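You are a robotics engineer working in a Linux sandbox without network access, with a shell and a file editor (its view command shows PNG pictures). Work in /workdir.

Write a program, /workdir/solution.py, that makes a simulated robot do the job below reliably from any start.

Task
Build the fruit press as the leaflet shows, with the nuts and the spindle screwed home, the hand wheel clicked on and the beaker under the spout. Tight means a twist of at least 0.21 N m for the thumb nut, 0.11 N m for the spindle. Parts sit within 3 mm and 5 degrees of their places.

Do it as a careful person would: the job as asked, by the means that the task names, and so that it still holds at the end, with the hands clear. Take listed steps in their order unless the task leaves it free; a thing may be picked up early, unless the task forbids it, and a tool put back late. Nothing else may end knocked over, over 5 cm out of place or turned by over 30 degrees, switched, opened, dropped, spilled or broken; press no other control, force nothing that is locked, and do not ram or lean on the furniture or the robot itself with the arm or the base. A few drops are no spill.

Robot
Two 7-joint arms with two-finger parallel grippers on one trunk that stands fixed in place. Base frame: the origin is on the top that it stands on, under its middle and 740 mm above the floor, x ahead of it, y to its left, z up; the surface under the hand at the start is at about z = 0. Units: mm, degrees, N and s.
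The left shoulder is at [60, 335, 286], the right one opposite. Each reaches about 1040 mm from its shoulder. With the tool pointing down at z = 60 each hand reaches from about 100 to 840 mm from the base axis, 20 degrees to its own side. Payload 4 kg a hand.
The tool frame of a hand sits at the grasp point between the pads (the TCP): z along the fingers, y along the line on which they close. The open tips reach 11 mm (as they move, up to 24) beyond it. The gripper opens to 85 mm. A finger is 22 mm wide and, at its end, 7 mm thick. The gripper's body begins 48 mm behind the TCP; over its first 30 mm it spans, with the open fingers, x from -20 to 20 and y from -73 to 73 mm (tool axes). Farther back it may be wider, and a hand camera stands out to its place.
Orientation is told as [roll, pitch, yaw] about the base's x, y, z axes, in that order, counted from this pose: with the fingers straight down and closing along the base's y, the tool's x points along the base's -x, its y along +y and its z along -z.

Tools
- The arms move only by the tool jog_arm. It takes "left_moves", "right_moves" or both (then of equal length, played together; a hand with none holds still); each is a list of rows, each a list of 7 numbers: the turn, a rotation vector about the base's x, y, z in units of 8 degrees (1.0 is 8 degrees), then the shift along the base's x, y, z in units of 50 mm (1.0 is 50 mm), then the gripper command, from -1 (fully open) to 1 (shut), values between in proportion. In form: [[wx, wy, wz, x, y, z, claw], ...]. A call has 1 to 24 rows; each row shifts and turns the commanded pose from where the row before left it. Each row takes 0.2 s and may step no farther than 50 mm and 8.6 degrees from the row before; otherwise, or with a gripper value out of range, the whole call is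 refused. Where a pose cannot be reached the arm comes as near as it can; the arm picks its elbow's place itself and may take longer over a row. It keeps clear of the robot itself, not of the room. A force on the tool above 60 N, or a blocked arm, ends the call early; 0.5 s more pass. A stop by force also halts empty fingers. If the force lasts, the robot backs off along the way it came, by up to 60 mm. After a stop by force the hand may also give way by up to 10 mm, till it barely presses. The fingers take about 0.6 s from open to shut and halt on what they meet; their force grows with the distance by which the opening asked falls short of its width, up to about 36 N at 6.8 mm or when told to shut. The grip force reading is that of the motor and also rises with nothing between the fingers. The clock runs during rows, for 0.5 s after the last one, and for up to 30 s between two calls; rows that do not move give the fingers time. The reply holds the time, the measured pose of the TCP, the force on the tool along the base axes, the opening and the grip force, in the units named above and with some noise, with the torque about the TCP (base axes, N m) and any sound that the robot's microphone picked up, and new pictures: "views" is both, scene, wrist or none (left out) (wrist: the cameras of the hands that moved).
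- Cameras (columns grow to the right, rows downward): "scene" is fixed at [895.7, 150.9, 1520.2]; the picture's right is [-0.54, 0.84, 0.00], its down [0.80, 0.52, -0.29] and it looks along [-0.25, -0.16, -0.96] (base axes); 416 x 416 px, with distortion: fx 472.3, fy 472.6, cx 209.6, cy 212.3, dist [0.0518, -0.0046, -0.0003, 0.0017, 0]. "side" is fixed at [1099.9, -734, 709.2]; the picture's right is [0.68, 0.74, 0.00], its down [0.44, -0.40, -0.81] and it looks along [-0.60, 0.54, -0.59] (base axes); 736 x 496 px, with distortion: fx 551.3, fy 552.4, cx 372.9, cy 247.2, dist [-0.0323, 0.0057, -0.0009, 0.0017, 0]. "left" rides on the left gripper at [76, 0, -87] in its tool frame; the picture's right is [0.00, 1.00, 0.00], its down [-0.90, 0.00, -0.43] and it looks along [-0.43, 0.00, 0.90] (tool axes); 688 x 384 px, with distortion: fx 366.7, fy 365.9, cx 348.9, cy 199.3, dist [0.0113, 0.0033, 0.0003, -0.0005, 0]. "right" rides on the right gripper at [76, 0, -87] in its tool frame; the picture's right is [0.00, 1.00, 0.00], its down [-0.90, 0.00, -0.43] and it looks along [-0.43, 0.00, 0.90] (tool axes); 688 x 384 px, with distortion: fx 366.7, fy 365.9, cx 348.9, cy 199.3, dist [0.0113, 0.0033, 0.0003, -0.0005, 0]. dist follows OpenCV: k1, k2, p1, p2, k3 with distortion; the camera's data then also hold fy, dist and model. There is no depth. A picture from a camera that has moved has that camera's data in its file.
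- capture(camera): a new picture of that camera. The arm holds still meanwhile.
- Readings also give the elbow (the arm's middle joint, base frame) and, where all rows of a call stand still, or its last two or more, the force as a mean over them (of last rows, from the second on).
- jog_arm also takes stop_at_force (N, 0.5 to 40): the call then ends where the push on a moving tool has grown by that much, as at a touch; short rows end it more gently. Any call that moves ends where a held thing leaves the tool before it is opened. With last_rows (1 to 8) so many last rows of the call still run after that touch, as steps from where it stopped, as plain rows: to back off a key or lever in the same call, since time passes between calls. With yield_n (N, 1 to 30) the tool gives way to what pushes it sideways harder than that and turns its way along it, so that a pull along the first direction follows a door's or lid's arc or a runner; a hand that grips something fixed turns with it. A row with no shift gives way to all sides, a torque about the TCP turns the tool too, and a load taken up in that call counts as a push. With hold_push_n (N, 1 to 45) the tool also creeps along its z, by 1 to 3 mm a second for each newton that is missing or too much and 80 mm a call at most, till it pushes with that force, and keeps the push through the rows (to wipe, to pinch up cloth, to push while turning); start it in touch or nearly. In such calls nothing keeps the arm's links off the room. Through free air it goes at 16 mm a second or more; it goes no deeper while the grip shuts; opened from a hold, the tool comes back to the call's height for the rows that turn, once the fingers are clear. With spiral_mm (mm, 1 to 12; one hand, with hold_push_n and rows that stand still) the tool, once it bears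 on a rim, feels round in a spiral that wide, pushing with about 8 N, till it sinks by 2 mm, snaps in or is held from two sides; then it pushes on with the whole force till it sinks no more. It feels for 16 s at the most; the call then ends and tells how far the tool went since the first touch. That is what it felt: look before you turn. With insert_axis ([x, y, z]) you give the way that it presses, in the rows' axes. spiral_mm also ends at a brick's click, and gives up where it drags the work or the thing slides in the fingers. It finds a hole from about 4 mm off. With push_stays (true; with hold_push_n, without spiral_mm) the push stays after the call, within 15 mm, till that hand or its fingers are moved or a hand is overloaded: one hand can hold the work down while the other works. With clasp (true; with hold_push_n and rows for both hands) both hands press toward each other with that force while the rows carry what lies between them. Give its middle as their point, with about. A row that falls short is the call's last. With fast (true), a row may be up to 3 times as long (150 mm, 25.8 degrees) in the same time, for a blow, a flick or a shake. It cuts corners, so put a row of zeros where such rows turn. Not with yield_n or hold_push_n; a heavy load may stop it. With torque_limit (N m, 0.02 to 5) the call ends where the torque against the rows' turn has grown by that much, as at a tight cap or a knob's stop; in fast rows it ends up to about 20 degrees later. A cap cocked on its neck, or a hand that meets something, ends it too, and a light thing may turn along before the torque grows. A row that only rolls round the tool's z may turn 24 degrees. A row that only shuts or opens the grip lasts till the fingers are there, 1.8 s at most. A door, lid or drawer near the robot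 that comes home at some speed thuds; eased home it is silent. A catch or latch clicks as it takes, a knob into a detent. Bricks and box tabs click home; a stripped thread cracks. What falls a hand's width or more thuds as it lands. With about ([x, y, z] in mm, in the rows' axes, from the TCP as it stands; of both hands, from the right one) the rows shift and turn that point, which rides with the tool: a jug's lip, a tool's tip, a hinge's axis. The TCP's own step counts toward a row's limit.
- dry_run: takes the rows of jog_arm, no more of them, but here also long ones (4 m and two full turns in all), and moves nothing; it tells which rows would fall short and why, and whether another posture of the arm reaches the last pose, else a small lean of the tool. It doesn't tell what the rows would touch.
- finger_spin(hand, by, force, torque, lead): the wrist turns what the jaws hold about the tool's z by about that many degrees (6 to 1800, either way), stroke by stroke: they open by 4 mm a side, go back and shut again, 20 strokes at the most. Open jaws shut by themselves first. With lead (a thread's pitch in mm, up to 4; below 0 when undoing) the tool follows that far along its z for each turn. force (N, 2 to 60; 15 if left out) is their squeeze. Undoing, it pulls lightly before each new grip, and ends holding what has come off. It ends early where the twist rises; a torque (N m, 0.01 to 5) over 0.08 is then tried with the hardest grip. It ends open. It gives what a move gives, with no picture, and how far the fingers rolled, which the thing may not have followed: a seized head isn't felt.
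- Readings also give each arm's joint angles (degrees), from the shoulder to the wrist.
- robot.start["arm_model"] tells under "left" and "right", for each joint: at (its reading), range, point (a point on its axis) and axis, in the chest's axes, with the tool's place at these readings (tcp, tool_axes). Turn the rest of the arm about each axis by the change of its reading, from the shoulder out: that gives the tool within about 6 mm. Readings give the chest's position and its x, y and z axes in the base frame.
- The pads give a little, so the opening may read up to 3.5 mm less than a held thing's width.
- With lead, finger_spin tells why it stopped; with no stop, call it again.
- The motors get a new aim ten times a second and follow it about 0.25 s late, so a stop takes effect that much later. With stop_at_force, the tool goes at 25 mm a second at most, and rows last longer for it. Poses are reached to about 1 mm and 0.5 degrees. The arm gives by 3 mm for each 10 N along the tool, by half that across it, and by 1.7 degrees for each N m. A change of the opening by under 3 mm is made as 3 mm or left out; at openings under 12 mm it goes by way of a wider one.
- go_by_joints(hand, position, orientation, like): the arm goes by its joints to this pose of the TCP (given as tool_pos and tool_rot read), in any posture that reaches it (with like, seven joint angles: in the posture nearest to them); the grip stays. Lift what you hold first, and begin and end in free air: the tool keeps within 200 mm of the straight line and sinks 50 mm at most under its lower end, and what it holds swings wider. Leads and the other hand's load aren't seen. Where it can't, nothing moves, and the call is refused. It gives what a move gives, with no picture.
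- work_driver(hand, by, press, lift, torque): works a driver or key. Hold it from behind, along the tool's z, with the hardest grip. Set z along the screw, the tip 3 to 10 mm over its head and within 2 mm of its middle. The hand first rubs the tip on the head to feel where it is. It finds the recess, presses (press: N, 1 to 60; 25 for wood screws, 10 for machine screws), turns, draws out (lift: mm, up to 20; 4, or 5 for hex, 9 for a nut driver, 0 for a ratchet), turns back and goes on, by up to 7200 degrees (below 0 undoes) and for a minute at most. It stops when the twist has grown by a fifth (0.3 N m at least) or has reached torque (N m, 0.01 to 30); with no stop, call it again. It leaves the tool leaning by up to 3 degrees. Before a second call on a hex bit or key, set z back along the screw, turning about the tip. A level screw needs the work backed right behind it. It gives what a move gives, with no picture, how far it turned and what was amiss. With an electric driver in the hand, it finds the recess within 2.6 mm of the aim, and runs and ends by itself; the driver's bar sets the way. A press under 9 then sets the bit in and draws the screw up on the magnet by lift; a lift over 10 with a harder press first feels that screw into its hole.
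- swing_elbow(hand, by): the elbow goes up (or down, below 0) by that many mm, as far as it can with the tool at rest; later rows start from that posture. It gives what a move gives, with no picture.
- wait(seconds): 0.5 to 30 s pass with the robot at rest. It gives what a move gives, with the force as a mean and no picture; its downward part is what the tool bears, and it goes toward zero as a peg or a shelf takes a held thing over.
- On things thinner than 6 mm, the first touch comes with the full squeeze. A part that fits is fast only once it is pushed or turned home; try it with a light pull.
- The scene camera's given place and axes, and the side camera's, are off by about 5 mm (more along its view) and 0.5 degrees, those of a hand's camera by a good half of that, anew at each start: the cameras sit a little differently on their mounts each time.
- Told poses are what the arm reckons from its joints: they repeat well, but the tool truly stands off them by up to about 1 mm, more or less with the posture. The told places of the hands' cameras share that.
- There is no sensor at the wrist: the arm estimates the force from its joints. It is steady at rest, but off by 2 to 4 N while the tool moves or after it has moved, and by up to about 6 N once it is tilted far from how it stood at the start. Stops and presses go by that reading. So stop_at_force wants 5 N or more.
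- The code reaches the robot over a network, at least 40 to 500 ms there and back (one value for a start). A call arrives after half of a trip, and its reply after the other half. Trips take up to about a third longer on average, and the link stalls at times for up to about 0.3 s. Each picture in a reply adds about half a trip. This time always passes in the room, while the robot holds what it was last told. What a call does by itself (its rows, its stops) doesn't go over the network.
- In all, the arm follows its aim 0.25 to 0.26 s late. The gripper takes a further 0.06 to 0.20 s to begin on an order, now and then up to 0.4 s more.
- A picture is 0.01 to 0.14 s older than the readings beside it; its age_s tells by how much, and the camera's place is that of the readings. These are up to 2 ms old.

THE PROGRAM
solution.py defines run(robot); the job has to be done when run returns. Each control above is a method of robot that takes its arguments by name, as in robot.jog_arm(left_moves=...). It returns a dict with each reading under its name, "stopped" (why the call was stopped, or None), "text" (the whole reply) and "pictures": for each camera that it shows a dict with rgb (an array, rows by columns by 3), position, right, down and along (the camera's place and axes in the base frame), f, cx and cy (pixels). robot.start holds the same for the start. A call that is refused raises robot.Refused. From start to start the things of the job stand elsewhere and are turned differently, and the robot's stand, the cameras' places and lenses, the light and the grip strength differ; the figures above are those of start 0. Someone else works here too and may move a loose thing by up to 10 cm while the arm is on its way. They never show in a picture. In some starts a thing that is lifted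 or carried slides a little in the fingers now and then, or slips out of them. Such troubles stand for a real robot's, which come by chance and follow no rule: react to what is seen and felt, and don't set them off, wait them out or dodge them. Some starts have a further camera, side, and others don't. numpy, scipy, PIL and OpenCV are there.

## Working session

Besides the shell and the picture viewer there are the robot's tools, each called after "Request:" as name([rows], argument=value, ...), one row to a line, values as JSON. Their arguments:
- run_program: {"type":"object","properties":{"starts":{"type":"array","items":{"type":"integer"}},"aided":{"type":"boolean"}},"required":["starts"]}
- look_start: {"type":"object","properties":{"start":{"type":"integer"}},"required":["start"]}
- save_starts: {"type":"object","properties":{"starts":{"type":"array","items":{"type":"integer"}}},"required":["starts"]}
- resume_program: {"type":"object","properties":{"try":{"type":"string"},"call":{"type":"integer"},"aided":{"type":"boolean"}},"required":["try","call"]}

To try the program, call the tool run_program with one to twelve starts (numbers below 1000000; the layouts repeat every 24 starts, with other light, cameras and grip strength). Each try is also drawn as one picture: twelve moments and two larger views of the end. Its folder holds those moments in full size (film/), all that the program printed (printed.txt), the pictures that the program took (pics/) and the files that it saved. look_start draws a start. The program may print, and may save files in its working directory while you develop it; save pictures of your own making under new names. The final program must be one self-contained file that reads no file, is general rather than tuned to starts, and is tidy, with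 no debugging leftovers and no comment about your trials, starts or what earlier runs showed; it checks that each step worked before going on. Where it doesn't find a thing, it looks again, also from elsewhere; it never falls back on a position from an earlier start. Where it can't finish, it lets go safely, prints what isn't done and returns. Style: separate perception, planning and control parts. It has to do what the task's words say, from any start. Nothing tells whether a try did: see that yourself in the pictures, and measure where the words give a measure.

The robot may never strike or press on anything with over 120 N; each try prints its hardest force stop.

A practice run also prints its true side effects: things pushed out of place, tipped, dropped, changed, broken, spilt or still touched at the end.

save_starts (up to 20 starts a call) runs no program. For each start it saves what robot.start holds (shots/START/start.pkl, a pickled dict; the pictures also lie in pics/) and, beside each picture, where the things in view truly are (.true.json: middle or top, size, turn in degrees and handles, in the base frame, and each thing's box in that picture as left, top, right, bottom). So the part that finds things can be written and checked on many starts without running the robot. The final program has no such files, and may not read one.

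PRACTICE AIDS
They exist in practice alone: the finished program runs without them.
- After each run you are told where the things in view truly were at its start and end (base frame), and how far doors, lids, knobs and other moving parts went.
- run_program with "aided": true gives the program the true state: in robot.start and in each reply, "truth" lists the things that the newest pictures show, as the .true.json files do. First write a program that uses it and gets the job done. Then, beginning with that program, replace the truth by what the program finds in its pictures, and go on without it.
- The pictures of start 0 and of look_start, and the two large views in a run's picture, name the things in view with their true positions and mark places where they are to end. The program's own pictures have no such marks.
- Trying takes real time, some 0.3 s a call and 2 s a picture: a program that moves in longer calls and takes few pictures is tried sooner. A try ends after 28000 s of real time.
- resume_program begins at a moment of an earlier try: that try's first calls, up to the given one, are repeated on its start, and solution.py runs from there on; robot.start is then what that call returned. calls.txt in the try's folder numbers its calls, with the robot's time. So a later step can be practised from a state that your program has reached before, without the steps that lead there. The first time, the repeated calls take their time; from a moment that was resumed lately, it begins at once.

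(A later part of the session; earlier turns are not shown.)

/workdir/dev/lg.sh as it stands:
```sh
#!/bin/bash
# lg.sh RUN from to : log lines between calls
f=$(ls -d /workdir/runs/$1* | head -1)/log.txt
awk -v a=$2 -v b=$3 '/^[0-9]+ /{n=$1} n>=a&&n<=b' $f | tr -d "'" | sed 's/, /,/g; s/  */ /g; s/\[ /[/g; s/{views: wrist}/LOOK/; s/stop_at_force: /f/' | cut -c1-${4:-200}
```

Request:
run_program(starts=[24,25,26,28,29,30,31,32], aided=true)

```text
start 24: the program ran to its end; ended at 634 s after 119 calls; force stops 0; side effects: none; picture: runs/013_start24/film.png
truly, at the start (base frame, mm): fruit press base middle [402.0, -80.0, 123.0], turned 133.0 degrees; stave middle [778.0, -250.0, 57.0], turned -40.0 degrees; stave middle [739.0, -216.0, 57.0], turned -40.0 degrees; stave middle [699.0, -183.0, 57.0], turned -40.0 degrees; stave middle [660.0, -149.0, 57.0], turned -40.0 degrees; stave middle [742.0, -293.0, 57.0], turned -40.0 degrees; stave middle [703.0, -259.0, 57.0], turned -40.0 degrees; stave middle [663.0, -225.0, 57.0], turned -40.0 degrees; stave middle [623.0, -192.0, 57.0], turned -40.0 degrees; black hoop middle [226.0, 31.0, 8.0], turned 137.0 degrees; brass hoop middle [510.0, -269.0, 8.0], turned 140.0 degrees; plunger middle [577.0, -403.0, 51.0], turned 159.0 degrees; cross beam middle [270.0, 264.0, 10.0], turned 137.0 degrees; juice beaker middle [462.0, 70.0, 24.0], turned 139.0 degrees; thumb nut middle [384.0, 133.0, 12.0], turned 119.0 degrees; thumb nut middle [305.0, 128.0, 12.0], turned 123.0 degrees
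truly, at the end (base frame, mm): fruit press base middle [402.0, -80.0, 123.0], turned 133.0 degrees; stave middle [778.0, -250.0, 57.0], turned -40.0 degrees; stave middle [739.0, -216.0, 57.0], turned -40.0 degrees; stave middle [699.0, -183.0, 57.0], turned -40.0 degrees; stave middle [660.0, -149.0, 57.0], turned -40.0 degrees; stave middle [742.0, -293.0, 57.0], turned -40.0 degrees; stave middle [703.0, -259.0, 57.0], turned -40.0 degrees; stave middle [663.0, -225.0, 57.0], turned -40.0 degrees; stave middle [623.0, -192.0, 57.0], turned -40.0 degrees; black hoop middle [226.0, 31.0, 8.0], turned 137.0 degrees; brass hoop middle [510.0, -269.0, 8.0], turned 140.0 degrees; plunger middle [577.0, -403.0, 51.0], turned 159.0 degrees; cross beam middle [270.0, 264.0, 10.0], turned 137.0 degrees; juice beaker middle [462.0, 70.0, 24.0], turned 139.0 degrees; thumb nut middle [384.0, 133.0, 12.0], turned 119.0 degrees; thumb nut middle [305.0, 128.0, 12.0], turned 123.0 degrees
23 Trying again, as the block is not to be found.
39 Trying again, as the block is not to be found.
55 Trying again, as the block is not to be found.
71 Trying again, as the block is not to be found.
87 Trying again, as the block is not to be found.
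103 Trying again, as the block is not to be found.
119 Trying again, as the block is not to be found.
", line 1596, in run
    self.install(seat)
    ~~~~~~~~~~~~^^^^^^
  File "solution.py", line 1684, in g
    return f(self, *a)
  File "solution.py", line 1590, in install
    raise Trouble(f"the {seat.name} could not be put in its place")
<run_path>.Trouble: the stave could not be put in its place

built 0 calls 119 real 1057 cpu 378

start 25: the program ran to its end; ended at 1343 s after 326 calls; force stops 0; side effects: none; picture: runs/013_start25/film.png
truly, at the start (base frame, mm): fruit press base middle [552.0, 243.0, 123.0], turned 94.0 degrees; stave middle [741.0, -93.0, 57.0], turned -81.0 degrees; stave middle [733.0, -42.0, 57.0], turned -81.0 degrees; stave middle [724.0, 10.0, 57.0], turned -81.0 degrees; stave middle [716.0, 61.0, 57.0], turned -81.0 degrees; stave middle [686.0, -102.0, 57.0], turned -81.0 degrees; stave middle [678.0, -51.0, 57.0], turned -81.0 degrees; stave middle [669.0, 0.0, 57.0], turned -81.0 degrees; stave middle [661.0, 52.0, 57.0], turned -81.0 degrees; black hoop middle [419.0, 460.0, 8.0], turned 85.0 degrees; brass hoop middle [510.0, 30.0, 8.0], turned 88.0 degrees; plunger middle [508.0, -103.0, 51.0], turned 64.0 degrees; cross beam middle [710.0, 575.0, 10.0], turned 90.0 degrees; juice beaker middle [739.0, 316.0, 24.0], turned 56.0 degrees; thumb nut middle [599.0, 479.0, 12.0], turned 98.0 degrees; thumb nut middle [645.0, 422.0, 12.0], turned 81.0 degrees
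truly, at the end (base frame, mm): fruit press base middle [552.0, 243.0, 123.0], turned 94.0 degrees; stave middle [526.0, 190.0, 127.0], turned -176.0 degrees; stave middle [519.0, 291.0, 127.0], turned 4.0 degrees; stave middle [472.0, 237.0, 127.0], turned 93.0 degrees; stave middle [560.0, 207.0, 127.0], turned -131.0 degrees; stave middle [573.0, 244.0, 127.0], turned -87.0 degrees; stave middle [556.0, 279.0, 127.0], turned -41.0 degrees; stave middle [483.0, 274.0, 127.0], turned 49.0 degrees; stave middle [488.0, 202.0, 127.0], turned 139.0 degrees; black hoop middle [522.0, 241.0, 118.0], turned 94.0 degrees; brass hoop middle [522.0, 241.0, 162.0], turned 93.0 degrees; plunger middle [521.0, 241.0, 141.0], turned 98.0 degrees; cross beam middle [523.0, 241.0, 225.0], turned -86.0 degrees; juice beaker middle [628.0, 248.0, 36.0], turned 149.0 degrees; thumb nut middle [515.0, 342.0, 247.0], turned 57.0 degrees; thumb nut middle [529.0, 139.0, 247.0], turned 10.0 degrees
built 17 calls 326 real 2236 cpu 103

start 26: the program ran to its end; ended at 1367 s after 356 calls; force stops 0; side effects: none; picture: runs/013_start26/film.png
truly, at the start (base frame, mm): fruit press base middle [521.0, 249.0, 123.0], turned 103.0 degrees; stave middle [731.0, -137.0, 57.0], turned -100.0 degrees; stave middle [740.0, -86.0, 57.0], turned -100.0 degrees; stave middle [749.0, -35.0, 57.0], turned -100.0 degrees; stave middle [758.0, 17.0, 57.0], turned -100.0 degrees; stave middle [676.0, -128.0, 57.0], turned -100.0 degrees; stave middle [685.0, -76.0, 57.0], turned -100.0 degrees; stave middle [693.0, -25.0, 57.0], turned -100.0 degrees; stave middle [702.0, 26.0, 57.0], turned -100.0 degrees; black hoop middle [476.0, 478.0, 8.0], turned 89.0 degrees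; brass hoop middle [525.0, 14.0, 8.0], turned 90.0 degrees; plunger middle [537.0, -151.0, 51.0], turned 106.0 degrees; cross beam middle [732.0, 587.0, 10.0], turned 94.0 degrees; juice beaker middle [707.0, 244.0, 24.0], turned 61.0 degrees; thumb nut middle [699.0, 408.0, 12.0], turned 110.0 degrees; thumb nut middle [670.0, 512.0, 12.0], turned 80.0 degrees
truly, at the end (base frame, mm): fruit press base middle [521.0, 249.0, 123.0], turned 102.0 degrees; stave middle [503.0, 192.0, 127.0], turned -168.0 degrees; stave middle [481.0, 292.0, 127.0], turned 13.0 degrees; stave middle [542.0, 253.0, 127.0], turned -78.0 degrees; stave middle [450.0, 269.0, 127.0], turned 57.0 degrees; stave middle [443.0, 231.0, 127.0], turned 103.0 degrees; stave middle [465.0, 199.0, 127.0], turned 148.0 degrees; stave middle [520.0, 285.0, 127.0], turned -33.0 degrees; stave middle [535.0, 215.0, 127.0], turned -122.0 degrees; black hoop middle [493.0, 242.0, 118.0], turned 103.0 degrees; brass hoop middle [493.0, 242.0, 162.0], turned 103.0 degrees; plunger middle [492.0, 242.0, 141.0], turned 133.0 degrees; cross beam middle [492.0, 241.0, 225.0], turned -78.0 degrees; juice beaker middle [595.0, 265.0, 36.0], turned 162.0 degrees; thumb nut middle [515.0, 143.0, 247.0], turned 62.0 degrees; thumb nut middle [470.0, 342.0, 247.0], turned 31.0 degrees
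built 17 calls 356 real 2381 cpu 112

start 28: the program ran to its end; ended at 283 s after 76 calls; force stops 0; side effects: none; picture: runs/013_start28/film.png
truly, at the start (base frame, mm): fruit press base middle [566.0, 271.0, 123.0], turned 89.0 degrees; stave middle [735.0, -123.0, 57.0], turned -83.0 degrees; stave middle [729.0, -71.0, 57.0], turned -83.0 degrees; stave middle [722.0, -20.0, 57.0], turned -83.0 degrees; stave middle [715.0, 32.0, 57.0], turned -83.0 degrees; stave middle [680.0, -130.0, 57.0], turned -83.0 degrees; stave middle [673.0, -78.0, 57.0], turned -83.0 degrees; stave middle [666.0, -27.0, 57.0], turned -83.0 degrees; stave middle [660.0, 25.0, 57.0], turned -83.0 degrees; black hoop middle [509.0, 490.0, 8.0], turned 91.0 degrees; brass hoop middle [471.0, 9.0, 8.0], turned 90.0 degrees; plunger middle [446.0, -135.0, 51.0], turned 64.0 degrees; cross beam middle [724.0, 580.0, 10.0], turned 91.0 degrees; juice beaker middle [742.0, 321.0, 24.0], turned 64.0 degrees; thumb nut middle [736.0, 422.0, 12.0], turned 112.0 degrees; thumb nut middle [647.0, 466.0, 12.0], turned 76.0 degrees
truly, at the end (base frame, mm): fruit press base middle [566.0, 271.0, 123.0], turned 89.0 degrees; stave middle [735.0, -123.0, 57.0], turned -83.0 degrees; stave middle [729.0, -71.0, 57.0], turned -83.0 degrees; stave middle [722.0, -20.0, 57.0], turned -83.0 degrees; stave middle [715.0, 32.0, 57.0], turned -83.0 degrees; stave middle [680.0, -130.0, 57.0], turned -83.0 degrees; stave middle [673.0, -78.0, 57.0], turned -83.0 degrees; stave middle [666.0, -27.0, 57.0], turned -83.0 degrees; stave middle [660.0, 25.0, 57.0], turned -83.0 degrees; black hoop middle [509.0, 490.0, 8.0], turned 91.0 degrees; brass hoop middle [471.0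, 9.0, 8.0], turned 90.0 degrees; plunger middle [446.0, -135.0, 51.0], turned 64.0 degrees; cross beam middle [724.0, 580.0, 10.0], turned 91.0 degrees; juice beaker middle [742.0, 321.0, 24.0], turned 64.0 degrees; thumb nut middle [736.0, 422.0, 12.0], turned 112.0 degrees; thumb nut middle [647.0, 466.0, 12.0], turned 76.0 degrees
28 Trying again, as the stave is not where it was.
36 Trying again, as the stave is not where it was.
44 Trying again, as the stave is not where it was.
52 Trying again, as the stave is not where it was.
60 Trying again, as the stave is not where it was.
68 Trying again, as the stave is not where it was.
76 Trying again, as the stave is not where it was.
", line 1596, in run
    self.install(seat)
    ~~~~~~~~~~~~^^^^^^
  File "solution.py", line 1684, in g
    return f(self, *a)
  File "solution.py", line 1590, in install
    raise Trouble(f"the {seat.name} could not be put in its place")
<run_path>.Trouble: the stave could not be put in its place

built 0 calls 76 real 547 cpu 146

start 29: the program ran to its end; ended at 1640 s after 391 calls; force stops 0; side effects: none; picture: runs/013_start29/film.png
truly, at the start (base frame, mm): fruit press base middle [507.0, 258.0, 123.0], turned 90.0 degrees; stave middle [723.0, -30.0, 57.0], turned -97.0 degrees; stave middle [730.0, 22.0, 57.0], turned -97.0 degrees; stave middle [737.0, 73.0, 57.0], turned -97.0 degrees; stave middle [743.0, 125.0, 57.0], turned -97.0 degrees; stave middle [668.0, -22.0, 57.0], turned -97.0 degrees; stave middle [674.0, 29.0, 57.0], turned -97.0 degrees; stave middle [681.0, 81.0, 57.0], turned -97.0 degrees; stave middle [688.0, 132.0, 57.0], turned -97.0 degrees; black hoop middle [503.0, 471.0, 8.0], turned 85.0 degrees; brass hoop middle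 [503.0, 37.0, 8.0], turned 80.0 degrees; plunger middle [502.0, -119.0, 51.0], turned 61.0 degrees; cross beam middle [726.0, 595.0, 10.0], turned 81.0 degrees; juice beaker middle [747.0, 279.0, 24.0], turned 96.0 degrees; thumb nut middle [653.0, 331.0, 12.0], turned 72.0 degrees; thumb nut middle [657.0, 429.0, 12.0], turned 128.0 degrees
truly, at the end (base frame, mm): fruit press base middle [507.0, 258.0, 123.0], turned 90.0 degrees; stave middle [477.0, 207.0, 127.0], turned 179.0 degrees; stave middle [478.0, 309.0, 127.0], turned 0.0 degrees; stave middle [528.0, 258.0, 127.0], turned -90.0 degrees; stave middle [427.0, 258.0, 127.0], turned 90.0 degrees; stave middle [513.0, 294.0, 127.0], turned -45.0 degrees; stave middle [513.0, 222.0, 127.0], turned -135.0 degrees; stave middle [441.0, 295.0, 127.0], turned 45.0 degrees; stave middle [441.0, 222.0, 127.0], turned 135.0 degrees; black hoop middle [477.0, 258.0, 118.0], turned 90.0 degrees; brass hoop middle [477.0, 258.0, 162.0], turned 90.0 degrees; plunger middle [477.0, 258.0, 141.0], turned 90.0 degrees; cross beam middle [477.0, 257.0, 225.0], turned -90.0 degrees; juice beaker middle [677.0, 199.0, 22.0], turned 54.0 degrees; thumb nut middle [478.0, 360.0, 247.0], turned 47.0 degrees; thumb nut middle [477.0, 156.0, 247.0], turned 58.0 degrees
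313 Trying again, as the left arm was stopped: stopped in row 22 (left hand): the held thing left the tool; the commanded pose is now the measured one.
326 Trying again, as the beaker is not to be found.
339 Trying again, as the beaker is not to be found.
352 Trying again, as the beaker is not to be found.
365 Trying again, as the beaker is not to be found.
378 Trying again, as the beaker is not to be found.
391 Trying again, as the beaker is not to be found.
, line 1596, in run
    self.install(seat)
    ~~~~~~~~~~~~^^^^^^
  File "solution.py", line 1684, in g
    return f(self, *a)
  File "solution.py", line 1590, in install
    raise Trouble(f"the {seat.name} could not be put in its place")
<run_path>.Trouble: the beaker could not be put in its place

built 16 calls 391 real 2656 cpu 260

start 30: the program ran to its end; ended at 1336 s after 328 calls; force stops 0; side effects: none; picture: runs/013_start30/film.png
truly, at the start (base frame, mm): fruit press base middle [561.0, 263.0, 123.0], turned 88.0 degrees; stave middle [703.0, -108.0, 57.0], turned -95.0 degrees; stave middle [708.0, -56.0, 57.0], turned -95.0 degrees; stave middle [713.0, -4.0, 57.0], turned -95.0 degrees; stave middle [718.0, 48.0, 57.0], turned -95.0 degrees; stave middle [647.0, -102.0, 57.0], turned -95.0 degrees; stave middle [652.0, -51.0, 57.0], turned -95.0 degrees; stave middle [657.0, 1.0, 57.0], turned -95.0 degrees; stave middle [662.0, 53.0, 57.0], turned -95.0 degrees; black hoop middle [471.0, 509.0, 8.0], turned 84.0 degrees; brass hoop middle [440.0, 37.0, 8.0], turned 102.0 degrees; plunger middle [561.0, -113.0, 51.0], turned 73.0 degrees; cross beam middle [717.0, 603.0, 10.0], turned 85.0 degrees; juice beaker middle [746.0, 222.0, 24.0], turned 71.0 degrees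; thumb nut middle [721.0, 449.0, 12.0], turned 66.0 degrees; thumb nut middle [592.0, 497.0, 12.0], turned 99.0 degrees
truly, at the end (base frame, mm): fruit press base middle [561.0, 263.0, 123.0], turned 88.0 degrees; stave middle [530.0, 213.0, 127.0], turned 178.0 degrees; stave middle [533.0, 315.0, 127.0], turned -1.0 degrees; stave middle [582.0, 262.0, 127.0], turned -92.0 degrees; stave middle [568.0, 299.0, 127.0], turned -47.0 degrees; stave middle [480.0, 266.0, 127.0], turned 88.0 degrees; stave middle [566.0, 227.0, 127.0], turned -137.0 degrees; stave middle [497.0, 301.0, 127.0], turned 43.0 degrees; stave middle [494.0, 228.0, 127.0], turned 134.0 degrees; black hoop middle [531.0, 263.0, 118.0], turned 88.0 degrees; brass hoop middle [532.0, 264.0, 162.0], turned 89.0 degrees; plunger middle [530.0, 264.0, 141.0], turned 117.0 degrees; cross beam middle [532.0, 264.0, 225.0], turned -92.0 degrees; juice beaker middle [637.0, 261.0, 36.0], turned -20.0 degrees; thumb nut middle [529.0, 162.0, 247.0], turned 9.0 degrees; thumb nut middle [534.0, 366.0, 247.0], turned 56.0 degrees
built 17 calls 328 real 2375 cpu 112

start 31: the program ran to its end; ended at 867 s after 299 calls; force stops 0; side effects: none; picture: runs/013_start31/film.png
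truly, at the start (base frame, mm): fruit press base middle [507.0, 252.0, 123.0], turned 83.0 degrees; stave middle [745.0, -75.0, 57.0], turned -86.0 degrees; stave middle [741.0, -23.0, 57.0], turned -86.0 degrees; stave middle [737.0, 29.0, 57.0], turned -86.0 degrees; stave middle [733.0, 80.0, 57.0], turned -86.0 degrees; stave middle [689.0, -79.0, 57.0], turned -86.0 degrees; stave middle [685.0, -28.0, 57.0], turned -86.0 degrees; stave middle [681.0, 24.0, 57.0], turned -86.0 degrees; stave middle [677.0, 76.0, 57.0], turned -86.0 degrees; black hoop middle [442.0, 468.0, 8.0], turned 88.0 degrees; brass hoop middle [473.0, 27.0, 8.0], turned 90.0 degrees; plunger middle [493.0, -140.0, 51.0], turned 86.0 degrees; cross beam middle [732.0, 547.0, 10.0], turned 98.0 degrees; juice beaker middle [734.0, 342.0, 24.0], turned 102.0 degrees; thumb nut middle [664.0, 322.0, 12.0], turned 97.0 degrees; thumb nut middle [666.0, 507.0, 12.0], turned 93.0 degrees
truly, at the end (base frame, mm): fruit press base middle [507.0, 251.0, 123.0], turned 83.0 degrees; stave middle [471.0, 205.0, 127.0], turned 173.0 degrees; stave middle [484.0, 306.0, 127.0], turned -7.0 degrees; stave middle [427.0, 262.0, 127.0], turned 82.0 degrees; stave middle [508.0, 215.0, 127.0], turned -143.0 degrees; stave middle [528.0, 248.0, 127.0], turned -97.0 degrees; stave middle [518.0, 287.0, 127.0], turned -53.0 degrees; stave middle [447.0, 296.0, 127.0], turned 37.0 degrees; stave middle [437.0, 224.0, 127.0], turned 128.0 degrees; black hoop middle [477.0, 255.0, 118.0], turned 82.0 degrees; brass hoop middle [478.0, 255.0, 162.0], turned 82.0 degrees; plunger middle [477.0, 254.0, 141.0], turned 123.0 degrees; cross beam middle [477.0, 256.0, 225.0], turned -98.0 degrees; juice beaker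 middle [734.0, 342.0, 24.0], turned 102.0 degrees; thumb nut middle [651.0, 262.0, 12.0], turned -101.0 degrees; thumb nut middle [464.0, 154.0, 247.0], turned 30.0 degrees
210 Trying again, as the left arm was stopped: stopped in row 3 (left hand): the held thing left the tool; the commanded pose is now the measured one.
263 Trying again, as the left arm was stopped: stopped in row 5 (left hand): the held thing left the tool; the commanded pose is now the measured one.
269 Trying again, as the nut is not where it was.
275 Trying again, as the nut is not where it was.
281 Trying again, as the nut is not where it was.
287 Trying again, as the nut is not where it was.
293 Trying again, as the nut is not where it was.
299 Trying again, as the nut is not where it was.
py", line 1596, in run
    self.install(seat)
    ~~~~~~~~~~~~^^^^^^
  File "solution.py", line 1684, in g
    return f(self, *a)
  File "solution.py", line 1590, in install
    raise Trouble(f"the {seat.name} could not be put in its place")
<run_path>.Trouble: the nut could not be put in its place

built 13 calls 299 real 1549 cpu 125

start 32: the program ran to its end; ended at 1295 s after 343 calls; force stops 0; side effects: none; picture: runs/013_start32/film.png
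truly, at the start (base frame, mm): fruit press base middle [563.0, 274.0, 123.0], turned 91.0 degrees; stave middle [757.0, -94.0, 57.0], turned -79.0 degrees; stave middle [748.0, -43.0, 57.0], turned -79.0 degrees; stave middle [738.0, 8.0, 57.0], turned -79.0 degrees; stave middle [728.0, 59.0, 57.0], turned -79.0 degrees; stave middle [702.0, -105.0, 57.0], turned -79.0 degrees; stave middle [693.0, -54.0, 57.0], turned -79.0 degrees; stave middle [683.0, -3.0, 57.0], turned -79.0 degrees; stave middle [673.0, 48.0, 57.0], turned -79.0 degrees; black hoop middle [493.0, 492.0, 8.0], turned 94.0 degrees; brass hoop middle [497.0, 24.0, 8.0], turned 97.0 degrees; plunger middle [515.0, -138.0, 51.0], turned 112.0 degrees; cross beam middle [737.0, 528.0, 10.0], turned 98.0 degrees; juice beaker middle [732.0, 290.0, 24.0], turned 95.0 degrees; thumb nut middle [611.0, 438.0, 12.0], turned 92.0 degrees; thumb nut middle [638.0, 494.0, 12.0], turned 76.0 degrees
truly, at the end (base frame, mm): fruit press base middle [563.0, 274.0, 123.0], turned 91.0 degrees; stave middle [535.0, 223.0, 127.0], turned -179.0 degrees; stave middle [532.0, 324.0, 127.0], turned 2.0 degrees; stave middle [483.0, 272.0, 127.0], turned 91.0 degrees; stave middle [570.0, 238.0, 127.0], turned -134.0 degrees; stave middle [585.0, 275.0, 127.0], turned -89.0 degrees; stave middle [569.0, 310.0, 127.0], turned -44.0 degrees; stave middle [497.0, 309.0, 127.0], turned 46.0 degrees; stave middle [499.0, 237.0, 127.0], turned 137.0 degrees; black hoop middle [534.0, 274.0, 118.0], turned 92.0 degrees; brass hoop middle [534.0, 273.0, 162.0], turned 92.0 degrees; plunger middle [533.0, 274.0, 141.0], turned 143.0 degrees; cross beam middle [534.0, 274.0, 225.0], turned -88.0 degrees; juice beaker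 middle [639.0, 275.0, 36.0], turned -175.0 degrees; thumb nut middle [532.0, 375.0, 247.0], turned 52.0 degrees; thumb nut middle [536.0, 171.0, 247.0], turned 22.0 degrees
174 Trying again, as the brass hoop is not where it was.
277 Trying again, as the block is not where it was.
built 17 calls 343 real 2258 cpu 119
```

```bash
cd /workdir/runs; grep -h wall 013_*/log.txt; cd ../dev; ./lg.sh 013_start24 0 40 170 | grep -v "fit#" | head -70
```

```text
wall 07:44:52 cameras ['scene', 'right', 'left', 'side']
wall 08:02:29
wall 07:44:56 cameras ['scene', 'right', 'left', 'side']
wall 08:22:12
wall 07:44:07 cameras ['scene', 'right', 'left', 'side']
wall 08:23:48
wall 07:44:07 cameras ['scene', 'right', 'left', 'side']
wall 07:53:14
wall 07:45:09 cameras ['scene', 'right', 'left', 'side']
wall 08:29:25
wall 07:44:06 cameras ['scene', 'right', 'left', 'side']
wall 08:23:41
wall 07:44:04 cameras ['scene', 'right', 'left', 'side']
wall 08:09:53
wall 07:45:10 cameras ['scene', 'right', 'left', 'side']
wall 08:22:48
wall 07:44:52 cameras [scene,right,left,side]
1 t2 l jog4 p[366.2,86.2,400.3] r[0.0,0.0,0.0] F[-1.4,-0.4,0.7] w85.1 j7=142 
2 t7 l jog24 p[388.7,449.5,400.6] r[0.0,-0.1,177.6] F[-0.2,-0.2,1.1] w85.1 j7=26 
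3 t8 l jog1 p[389.1,454.4,400.4] r[-0.1,-0.1,180.0] F[-1.6,-2.3,2.2] w85.1 j7=24 
4 t10 r jog5 p[473.1,-268.2,399.9] r[0.1,-0.1,-0.2] F[-0.8,1.6,-1.7] w85.1 j7=147 
5 t15 r jog24 p[392.3,-451.9,400.0] r[-0.3,0.2,-177.4] F[0.5,2.9,0.0] w85.1 j7=19 
6 t16 r jog1 p[390.4,-454.7,400.2] r[-0.3,0.2,179.9] F[-0.7,1.8,0.7] w85.1 j7=17 
7 capture {camera: scene}
## find base 0.84 [385. -84.]
==== install step 0 stave at call 7
==== survey step 0 at call 7
8 t31 r jog11 p[614.0,-157.9,440.3] r[9.4,13.0,-135.8] F[-0.4,-0.2,-0.5] w85.1 j7=11 
9 t32 r jog1 LOOK p[614.0,-158.4,440.5] r[9.4,13.1,-135.8] F[-0.5,-0.2,-0.6] w85.1 j7=11 
10 t35 r jog11 p[389.8,-455.5,399.7] r[0.0,-0.2,179.8] F[0.2,0.2,1.1] w85.1 j7=16 
11 t38 l jog8 p[349.3,266.7,419.1] r[-0.1,0.0,-136.5] F[1.0,0.1,1.6] w85.1 j7=-56 
12 t39 l jog1 LOOK p[349.5,267.1,419.2] r[0.0,-0.1,-136.6] F[1.1,0.1,1.6] w85.1 j7=-56 
## find rack 0.68 [702. -224.]
## find beam 0.81 [268. 267.]
## find black hoop 0.64 [222. 34.]
## find brass hoop 0.88 [511. -272.]
## find plunger 0.74 [578. -407.]
## find block 0.32 [397. -360.]
## find beaker 0.72 [465. 65.]
## find wheel 0.77 [173. 223.]
## find nut 0.84 [302. 131.]
## find nut 0.83 [381. 136.]
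13 t71 l jog8 p[568.2,166.4,419.0] r[7.6,1.3,-137.0] F[-1.8,-1.7,1.3] w85.1 j7=-57 
14 t72 l jog1 LOOK p[567.8,166.4,419.6] r[7.8,1.3,-137.0] F[-0.7,-1.9,1.9] w85.1 j7=-57 
## find block 0.37 [372. -376.]
15 t85 l jog24 p[173.9,235.4,419.5] r[-2.8,-0.1,45.4] F[0.5,-1.0,1.8] w85.1 j7=99 
16 t88 l jog13 p[-31.3,270.9,419.6] r[0.4,0.1,-46.7] F[2.9,-0.3,1.3] w85.1 j7=138 
17 t89 l jog1 LOOK p[-31.1,270.7,419.5] r[0.3,0.2,-47.1] F[1.9,0.4,1.7] w85.1 j7=139 
## find block 0.37 [372. -376.]
18 t102 l jog24 p[302.9,416.6,402.9] r[0.3,0.0,133.1] F[-2.2,-0.9,1.0] w85.1 j7=60 
19 t104 l jog7 p[389.4,454.0,399.6] r[0.2,0.2,180.0] F[-0.8,-1.1,1.0] w85.1 j7=24 
20 t107 r jog10 p[594.4,-507.9,437.5] r[-10.1,12.2,132.0] F[0.7,0.2,-0.1] w85.1 j7=-35 
21 t108 r jog1 LOOK p[594.0,-507.9,437.8] r[-10.1,12.4,132.1] F[0.8,0.2,-0.2] w85.1 j7=-35 
## find block 0.37 [372. -376.]
22 t118 r jog16 p[257.2,-167.9,449.8] r[3.8,25.5,-135.7] F[1.1,0.7,-2.7] w85.1 j7=48 
23 t119 r jog1 LOOK p[258.0,-168.1,449.8] r[3.6,25.5,-135.8] F[1.3,0.6,-2.7] w85.1 j7=48 
## find base 0.81 [382. -103.]
## find block 0.37 [372. -376.]
## Trying again,as the block is not to be found.
==== survey step 0 at call 23
24 t153 r jog10 p[611.9,-172.6,440.1] r[9.7,12.7,-135.6] F[1.3,2.9,-1.1] w85.1 j7=10 
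25 t154 r jog1 LOOK p[611.8,-172.8,439.7] r[9.8,12.8,-135.6] F[1.4,2.2,-1.1] w85.1 j7=10 
26 t157 r jog11 p[390.1,-455.9,400.5] r[-0.2,-0.1,-179.9] F[0.9,0.7,-0.8] w85.1 j7=13 
27 t160 l jog8 p[345.5,246.8,419.2] r[0.0,0.2,-136.6] F[1.6,-1.1,1.1] w85.1 j7=-60 
28 t160 l jog1 LOOK p[345.5,247.3,419.2] r[0.1,0.1,-136.7] F[1.5,-0.9,1.2] w85.1 j7=-60 
## find block 0.3 [397. -361.]
29 t168 l jog8 p[564.6,149.0,418.4] r[7.5,0.9,-136.7] F[-1.2,0.9,2.3] w85.1 j7=-59 
30 t169 l jog1 LOOK p[564.5,149.0,418.3] r[7.6,0.9,-136.7] F[-1.2,0.9,2.4] w85.1 j7=-59 
## find block 0.3 [397. -361.]
31 t181 l jog24 p[168.7,216.2,418.7] r[-2.7,-0.4,45.8] F[2.5,-1.6,1.9] w85.1 j7=92 
32 t184 l jog13 p[-37.0,250.8,418.8] r[0.1,0.0,-46.6] F[1.6,-1.5,-0.4] w85.1 j7=131 
33 t185 l jog1 LOOK p[-36.8,250.9,418.8] r[0.0,0.0,-46.5] F[1.5,-1.4,-0.4] w85.1 j7=131 
## find block 0.3 [397. -361.]
34 t198 l jog24 p[301.8,412.7,402.7] r[0.4,0.1,133.1] F[-1.3,-2.3,1.0] w85.1 j7=59 
35 t200 l jog7 p[389.4,454.0,398.4] r[0.0,-0.1,179.8] F[0.1,-1.0,0.6] w85.1 j7=25 
36 t203 r jog10 p[594.6,-521.2,438.4] r[-9.9,12.6,132.4] F[-0.8,1.8,-1.8] w85.1 j7=-37 
37 t204 r jog1 LOOK p[594.3,-521.0,438.8] r[-9.8,12.6,132.4] F[-0.8,1.7,-1.5] w85.1 j7=-37 
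## find block 0.32 [368. -387.]
38 t216 r jog16 p[248.6,-176.5,448.8] r[5.3,24.9,-135.2] F[-0.6,0.7,-0.1] w85.1 j7=56 
39 t217 r jog1 LOOK p[249.1,-176.4,448.9] r[5.1,24.9,-135.4] F[-0.6,0.6,0.0] w85.1 j7=56 
## find block 0.34 [421. -482.]
## Trying again,as the block is not to be found.
==== survey step 0 at call 39
40 t232 r jog11 p[610.2,-171.4,438.9] r[9.7,12.6,-135.5] F[-0.2,0.5,-1.5] w85.1 j7=9 
```

View /workdir/runs/013_start24/film.png

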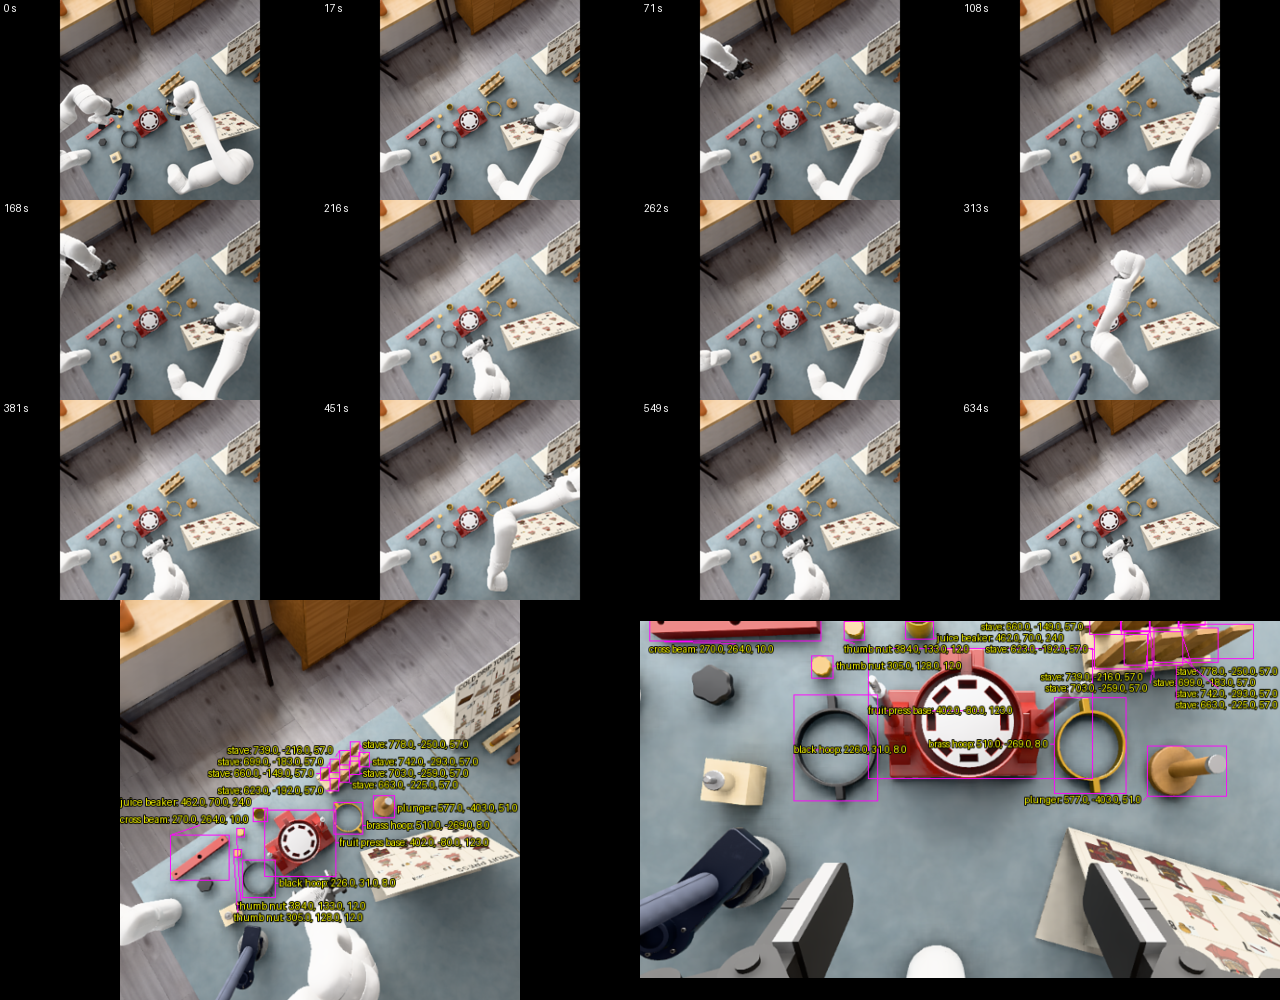

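```bash
cd /workdir/dev; ./lg.sh 013_start28 0 37 170 | grep -v " jog" | awk 'NR<200' | grep -v "fit#.* v[0-9] \|fit#.* v12 " | head -60
```

```text
wall 07:44:07 cameras [scene,right,left,side]
7 capture {camera: scene}
## find base 0.76 [540. 281.]
==== install step 0 stave at call 7
==== survey step 0 at call 7
## find rack 0.6 [697. -48.]
## find beam 0.89 [723. 581.]
## find black hoop 0.57 [508. 491.]
## find brass hoop 0.77 [470. 10.]
## find plunger 0.68 [445. -134.]
## find block 0.68 [436. 606.]
## find beaker 0.66 [741. 319.]
## find wheel 0.75 [563. 633.]
## find nut 0.87 [735. 423.]
## find nut 0.86 [645. 467.]
 fit#49 v15 basex1 sup 0.79 ext 552 d[-3.8 -8.7 -4.3] [0.3 0.3 -0.5] -> [535.9 272.8 -4.1] -1.3 mid[566.5 271.5 119.2]
 fit#50 v17 basex1 sup 0.75 ext 799 d[-4.1 -10.4 -3.4] [0.1 0.3 -0.7] -> [535.7 270.7 -3.3] -1.5 mid[566.2 269.9 120.1]
 fit#51 v19 basex1 sup 0.76 ext 822 d[-2.4 -10.5 -3. ] [-0.1 0.1 -0.6] -> [537.8 270.3 -3. ] -1.4 mid[567.9 269.7 120.5]
 fit#52 v22 basex1 sup 0.73 ext 803 d[-2.5 -8.5 -3.5] [0.2 -0.3 -0.5] -> [538.5 272.8 -3.6] -1.3 mid[567.8 271.8 120. ]
 fit#53 v24 basex1 sup 0.73 ext 812 d[-4.1 -8.5 -3.4] [0.3 0.1 -0.4] -> [536. 273.1 -3.3] -1.2 mid[566.1 271.8 120.1]
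 fit#54 v15 basex1 sup 0.79 ext 553 d[-0.1 0.2 -0.5] [0.1 0.1 -0. ] -> [536.7 271.9 -0.4] -1.3 mid[566.9 271. 123. ]
 fit#55 v17 basex1 sup 0.77 ext 873 d[0.2 -0.1 -0. ] [0.1 0. -0.1] -> [537.2 271.7 0. ] -1.3 mid[567.2 270.8 123.5]
 fit#56 v19 basex1 sup 0.76 ext 827 d[0. -0.2 0.2] [0.2 0.1 -0. ] -> [536.8 271.8 0.3] -1.3 mid[567. 270.7 123.7]
 fit#57 v22 basex1 sup 0.73 ext 866 d[-0.3 0. -0.1] [0.1 0. 0. ] -> [536.7 271.7 -0. ] -1.2 mid[566.7 270.9 123.4]
 fit#58 v24 basex1 sup 0.73 ext 864 d[0.1 0. -0. ] [0. 0.1 0.1] -> [537. 271.5 0. ] -1.1 mid[567.1 270.9 123.5]
 MOUNT [-1.09,1.45,-3.61] [0.23,0.19,-0.05] [537.05,271.52]
## PLAN stave left 4.55 32 3.533333333333333
 fit#59 v26 rackx9 sup 0.66 ext 494 d[0.9 -0.6 0. ] [0. 0. 0.1] -> [697.5 -48.9 0. ] 7.5 mid[697.5 -48.9 9.5]
 fit#60 v26 stavex1 sup 0.30 ext 50 d[-0.2 0.1 0. ] [-0. -0. -0.1] -> [735.2 -122.4 6. ] 7.4 mid[735.1 -122.5 56.9]
 fit#61 v28 rackx9 sup 0.70 ext 484 d[-0.4 0.1 0. ] [0. 0. -0.] -> [697.1 -48.9 0. ] 7.5 mid[697.1 -48.9 9.5]
 fit#62 v28 stavex1 sup 0.28 ext 48 d[0.1 0.3 -0. ] [-0. -0. 0.1] -> [734.8 -122.2 6. ] 7.5 mid[734.7 -122.2 56.9]
## Trying again,as the stave is not where it was.
==== survey step 0 at call 28
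 fit#63 v30 rackx8 sup 0.62 ext 447 d[0.5 0.1 0. ] [0. 0. 0.] -> [697.6 -48.7 0. ] 7.5 mid[697.6 -48.7 9.5]
 fit#64 v32 beamx1 sup 0.35 ext 166 d[0.9 -0.5 0. ] [0. 0. 0.1] -> [725.7 510.5 0. ] 1.4 mid[725.7 510.5 10. ]
 fit#65 v32 beamx1 sup 0.42 ext 164 d[0.9 2.3 0. ] [0. 0. 0.1] -> [724.7 548.4 0. ] 1.4 mid[724.7 548.4 10. ]
 fit#66 v32 beamx1 sup 0.62 ext 162 d[0.9 -1.1 0. ] [0. 0. 0.1] -> [723.9 579.9 0. ] 1.5 mid[723.9 579.9 10. ]
 fit#67 v32 beamx1 sup 0.39 ext 166 d[0.8 0. 0. ] [0. 0. 0.] -> [723. 616.1 0. ] 1.4 mid[723. 616.1 10. ]
 fit#68 v32 beamx1 sup 0.33 ext 164 d[0.8 -2.1 0. ] [0. 0. 0.1] -> [722.2 648.9 0. ] 1.4 mid[722.2 648.9 10. ]
 fit#69 v32 black hoopx1 sup 0.58 ext 149 d[-0.3 1.7 -0. ] [0. 0. 0.] -> [508.6 489.2 -0. ] -178.8 mid[508.6 489.2 7.6]
 fit#70 v30 brass hoopx1 sup 0.78 ext 202 d[-1.9 0.6 0. ] [0. 0. 0.2] -> [471.6 9. 0. ] -179.9 mid[471.6 9. 8. ]
 fit#71 v32 blockx2 sup 0.72 ext 90 d[-0.7 0.2 0. ] [0. 0. -0.3] -> [435.6 605. 0. ] 76.5 mid[435.6 605. 23.6]
 fit#72 v32 beakerx1 sup 0.58 ext 74 d[0.8 2. 0. ] [0. 0. 0.] -> [741.5 320.7 0. ] 0.0 mid[741.5 320.7 23.6]
 fit#73 v32 wheelx1 sup 0.75 ext 50 d[0.2 -0.6 0. ] [0. 0. 0.4] -> [563.5 632.8 0. ] 34.1 mid[563.5 632.8 14.5]
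 fit#74 v32 nutx1 sup 0.77 ext 38 d[1.8 -1.5 0. ] [0. 0. 0.] -> [736.4 421.7 0. ] 0.0 mid[736.4 421.7 12. ]
 fit#75 v32 nutx1 sup 0.75 ext 32 d[1.3 -1.2 0. ] [0. 0. 0.] -> [646.7 466.2 0. ] 0.0 mid[646.7 466.2 12. ]
 fit#76 v30 stavex1 sup 0.27 ext 72 d[-1.8 -2.1 -0. ] [0. 0. 2.8] -> [518.7 -520.1 -0. ] -163.7 mid[518.8 -520. 50.9]
 fit#77 v30 stavex1 sup 0.29 ext 72 d[-0.7 -3.6 -0. ] [0. 0. -5.4] -> [517.3 -481.3 -0. ] -171.9 mid[517.4 -481.3 50.9]
 fit#78 v30 stavex1 sup 0.28 ext 73 d[-0.1 -1.7 -0. ] [0. 0. -3.4] -> [517.1 -503.4 -0. ] -169.9 mid[517.2 -503.4 50.9]
 fit#79 v32 stavex1 sup 0.21 ext 49 d[1.3 -2.2 0. ] [0. 0. 2.7] -> [676.4 622.8 0. ] 2.7 mid[676.3 622.8 50.9]
 fit#80 v32 stavex1 sup 0.21 ext 46 d[-0.3 -0.9 0. ] [0. 0. 0.6] -> [677.3 579.1 0. ] -0.0 mid[677.2 579.1 50.9]
 fit#81 v32 stavex1 sup 0.21 ext 48 d[-0.4 -3.5 0. ] [0. 0. 2.9] -> [677.1 601.5 0. ] 2.3 mid[677. 601.5 50.9]
## find stave 0.41 [517. -481.]
 fit#82 v30 rackx8 sup 0.62 ext 447 d[-0. -0. 0.] [0. 0. -0.] -> [697.6 -48.7 0. ] 7.5 mid[697.6 -48.7 9.5]
 fit#83 v32 beamx1 sup 0.34 ext 166 d[-0. -0.5 0. ] [0. 0. 0.] -> [725.7 509.5 0. ] 1.5 mid[725.7 509.5 10. ]
 fit#84 v32 beamx1 sup 0.42 ext 165 d[-0. 3.7 0. ] [0. 0. -0.] -> [724.7 548.6 0. ] 1.4 mid[724.7 548.6 10. ]
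 fit#85 v32 beamx1 sup 0.62 ext 162 d[0. -0. 0.] [0. 0. 0.] -> [723.9 579.9 0. ] 1.5 mid[723.9 579.9 10. ]
 fit#86 v32 beamx1 sup 0.40 ext 166 d[-0. -2. 0.] [0. 0. -0.] -> [723.1 612.9 -0. ] 1.4 mid[723.1 612.9 10. ]
 fit#87 v32 beamx1 sup 0.33 ext 163 d[0. -1.4 0. ] [0. 0. -0.] -> [722.2 648.5 0. ] 1.4 mid[722.2 648.5 10. ]
 fit#88 v32 black hoopx1 sup 0.58 ext 149 d[0. 0. 0.] [0. 0. 0.] -> [508.6 489.1 0. ] -178.8 mid[508.6 489.1 7.6]
```

```bash
cd /workdir/dev; ./lg.sh 013_start29 304 318 200 | head -60; echo; ./lg.sh 013_start31 203 222 200 | grep -v "fit#"| head -60
```

```text
304 t1279 l jog1 LOOK p[476.5,259.1,358.3] r[-0.5,0.6,150.5] F[0.9,-1.8,-0.6] w71.3 j7=12 
 fit#155 v304 wheelx1 sup 0.63 ext 103 d[0.5 -0.6 -0.1] [0.2 -0.5 -1.6] -> [477.4 257.5 260.9] -31.7 mid[477.3 257.5 275.4]
## seated wheel [0.1 -0.8 -0.1] [-0. -0.5 -1.6]
==== install step 16 beaker at call 304
## PLAN beaker left 1.55 45 1.1333333333333333
305 t1286 l jog24 p[747.3,285.9,277.9] r[9.7,-17.8,-91.5] F[-0.2,2.4,-0.2] w77.3 j7=-87 
306 t1288 l jog5 p[746.6,285.5,117.1] r[-0.1,-17.1,-90.2] F[0.5,0.8,2.3] w77.3 j7=-85 
307 t1289 l jog1 LOOK p[746.2,285.5,117.6] r[-0.1,-17.1,-90.2] F[0.3,1.1,2.5] w77.3 j7=-85 
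 fit#156 v307 beakerx1 sup 0.82 ext 102 d[0.8 0.4 0. ] [0. 0. 0.] -> [746.7 279.2 0. ] 90.0 mid[746.7 279.2 23.6]
308 t1290 l jog4 p[746.9,286.9,78.0] r[0.3,-17.1,-89.9] F[2.2,2.6,-0.2] w57.3 j7=-84 
309 t1292 l jog1 LOOK p[746.9,286.8,78.3] r[0.3,-17.1,-89.9] F[2.2,2.6,-0.3] w57.3 j7=-84 
 fit#157 v309 beakerx1 sup 0.77 ext 112 d[-0.2 -0.3 0. ] [0. 0. 0.] -> [747. 278.9 0. ] 90.0 mid[747. 278.9 23.6]
310 t1294 l jog7 {f9} p[746.5,286.2,47.2] r[0.3,-17.1,-89.8] F[1.9,1.6,-1.5] w57.3 j7=-83 
311 t1296 l jog1 p[747.0,286.1,47.9] r[-0.1,-17.2,-89.8] F[-0.6,1.1,0.3] w45.3 j7=-83 
## grip beaker 45.3
312 t1297 l jog4 p[746.6,286.0,76.8] r[-0.1,-17.1,-89.8] F[-0.3,2.9,-0.2] w45.3 j7=-84 
313 t1302 l jog24 p[624.5,259.7,185.3] r[-0.5,-15.9,-174.0] F[1.6,0.2,-0.3] w4.4 j7=-17 STOP22: the held thing left the tool heard: thud
## Trying again,as the left arm was stopped: stopped in row 22 (left hand): the held thing left the tool; the commanded pose is now the measured one.
==== empty_hand step 16 at call 313
==== survey step 16 at call 313
314 t1306 l jog10 p[595.7,50.5,439.6] r[9.6,12.4,-179.0] F[0.6,1.1,-1.4] w0.0 j7=-32 
315 t1306 l jog1 LOOK p[595.7,50.6,440.0] r[9.7,12.4,-179.0] F[1.5,0.6,-1.0] w0.0 j7=-31 
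 TRUE juice beaker [677.0,199.0,22.0] yaw 54.0 tilt 87
316 t1310 l jog12 p[513.3,460.1,443.7] r[-10.5,23.4,177.5] F[0.1,-1.0,1.1] w0.0 j7=13 
317 t1311 l jog1 LOOK p[513.4,460.0,443.7] r[-10.5,23.4,177.4] F[0.1,-1.1,1.0] w0.0 j7=13 
 fit#158 v315 rackx1 sup 0.86 ext 290 d[0.2 0.7 0. ] [0. 0. 0.1] -> [705.9 51.9 0. ] -7.3 mid[705.9 51.9 9.5]
 fit#159 v317 blockx1 sup 0.84 ext 52 d[0.6 0. 0. ] [0. 0. -0.1] -> [445.9 595.5 0. ] 69.8 mid[445.9 595.5 23.6]
 fit#160 v315 beakerx1 sup 0.30 ext 72 d[2.5 -3.7 0. ] [0. 0. 0.] -> [677.5 191.3 0. ] 0.0 mid[677.5 191.3 23.6]
 fit#161 v315 beakerx1 sup 0.26 ext 48 d[-6.8 -0.4 0. ] [0. 0. 0.] -> [433.2 -577.9 0. ] 0.0 mid[433.2 -577.9 23.6]
 fit#162 v315 beakerx1 sup 0.39 ext 32 d[4. -4.5 0. ] [0. 0. 0.] -> [436.5 -604.5 0. ] 0.0 mid[436.5 -604.5 23.6]
 fit#163 v317 beakerx1 sup 0.30 ext 74 d[4.7 -1. 0. ] [0. 0. 0.] -> [679.7 204. 0. ] 0.0 mid[679.7 204. 23.6]
 fit#164 v317 beakerx1 sup 0.30 ext 73 d[-5. 11.1 0. ] [0. 0. 0.] -> [680. 203.6 0. ] 0.0 mid[680. 203.6 23.6]
 fit#165 v317 beakerx1 sup 0.24 ext 79 d[2.1 1.4 0. ] [0. 0. 0.] -> [664.6 216.4 0. ] 0.0 mid[664.6 216.4 23.6]
## find beaker 0.37 [678. 191.]
318 t1316 l jog7 p[597.6,283.4,449.0] r[3.5,25.1,-179.2] F[0.2,0.9,1.6] w0.0 j7=-7 

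203 t453 l jog23 p[730.1,544.3,178.3] r[4.2,0.5,-81.6] F[1.0,-1.0,4.0] w66.3 j7=-76 
204 t454 l jog1 LOOK p[730.1,544.3,178.7] r[4.3,0.6,-81.6] F[0.6,-0.8,3.1] w66.3 j7=-76 
205 t456 l jog5 p[730.3,546.8,55.9] r[-0.1,0.1,-81.7] F[0.6,-2.2,3.0] w46.2 j7=-76 
206 t457 l jog1 LOOK p[730.5,546.8,56.6] r[-0.1,0.1,-81.7] F[0.5,-2.2,3.0] w46.2 j7=-76 
207 t459 l jog6 {f9} p[731.0,547.3,28.2] r[-0.1,0.1,-81.7] F[2.0,-0.6,4.2] w46.2 j7=-76 
208 t461 l jog1 p[731.1,547.2,29.0] r[-0.1,0.1,-81.7] F[1.7,-0.2,4.2] w32.0 j7=-76 
## grip beam 32.0
209 t462 l jog4 p[731.5,547.0,59.0] r[-0.1,0.1,-81.6] F[0.1,-0.6,-1.8] w32.0 j7=-76 
210 t464 l jog24 p[731.0,547.4,131.4] r[3.8,0.8,-81.7] F[1.4,-1.7,1.9] w0.0 j7=-76 STOP3: the held thing left the tool 
## Trying again,as the left arm was stopped: stopped in row 3 (left hand): the held thing left the tool; the commanded pose is now the measured one.
==== empty_hand step 11 at call 210
==== survey step 11 at call 210
211 t469 l jog24 p[601.0,149.3,442.0] r[10.5,12.9,-161.6] F[0.4,-0.6,3.0] w0.0 j7=-35 
212 t471 l jog7 p[561.1,27.4,441.5] r[8.9,13.2,173.7] F[-0.1,-1.3,2.8] w0.0 j7=-24 
213 t472 l jog1 LOOK p[561.2,27.4,441.5] r[8.9,13.3,173.7] F[-0.1,-1.3,2.8] w0.0 j7=-24 
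 TRUE cross beam [717.0,546.0,10.0] yaw 101.0 tilt 0
214 t475 l jog12 p[614.4,462.2,442.9] r[-7.4,14.1,171.5] F[1.9,-1.7,3.2] w0.0 j7=21 
215 t476 l jog1 LOOK p[614.2,461.7,443.3] r[-7.5,14.2,171.5] F[1.9,-1.8,3.3] w0.0 j7=20 
## find beam 0.82 [717. 545.]
## PLAN beam left 0.64 32 0.0
216 t489 l jog18 p[716.2,544.6,179.5] r[1.7,0.4,-79.2] F[1.0,-1.3,2.9] w66.6 j7=-77 
217 t489 l jog1 LOOK p[716.3,544.3,179.9] r[1.8,0.4,-79.3] F[1.0,-1.3,3.0] w66.6 j7=-77 
218 t492 l jog5 p[716.8,545.3,57.2] r[-0.2,0.0,-79.3] F[0.4,-1.0,2.9] w45.6 j7=-76 
219 t492 l jog1 LOOK p[716.4,545.3,56.7] r[-0.3,0.1,-79.3] F[0.1,-1.5,2.8] w45.6 j7=-76 
220 t495 l jog6 {f9} p[716.3,545.0,28.2] r[0.1,0.1,-79.3] F[1.5,-1.6,3.6] w45.6 j7=-76 
221 t496 l jog1 p[716.6,545.2,28.7] r[0.2,0.1,-79.2] F[1.1,-1.6,3.5] w32.0 j7=-76 
## grip beam 32.0
222 t498 l jog4 p[716.8,545.2,58.7] r[0.2,0.1,-79.3] F[0.2,-1.3,-1.6] w32.0 j7=-76 
```

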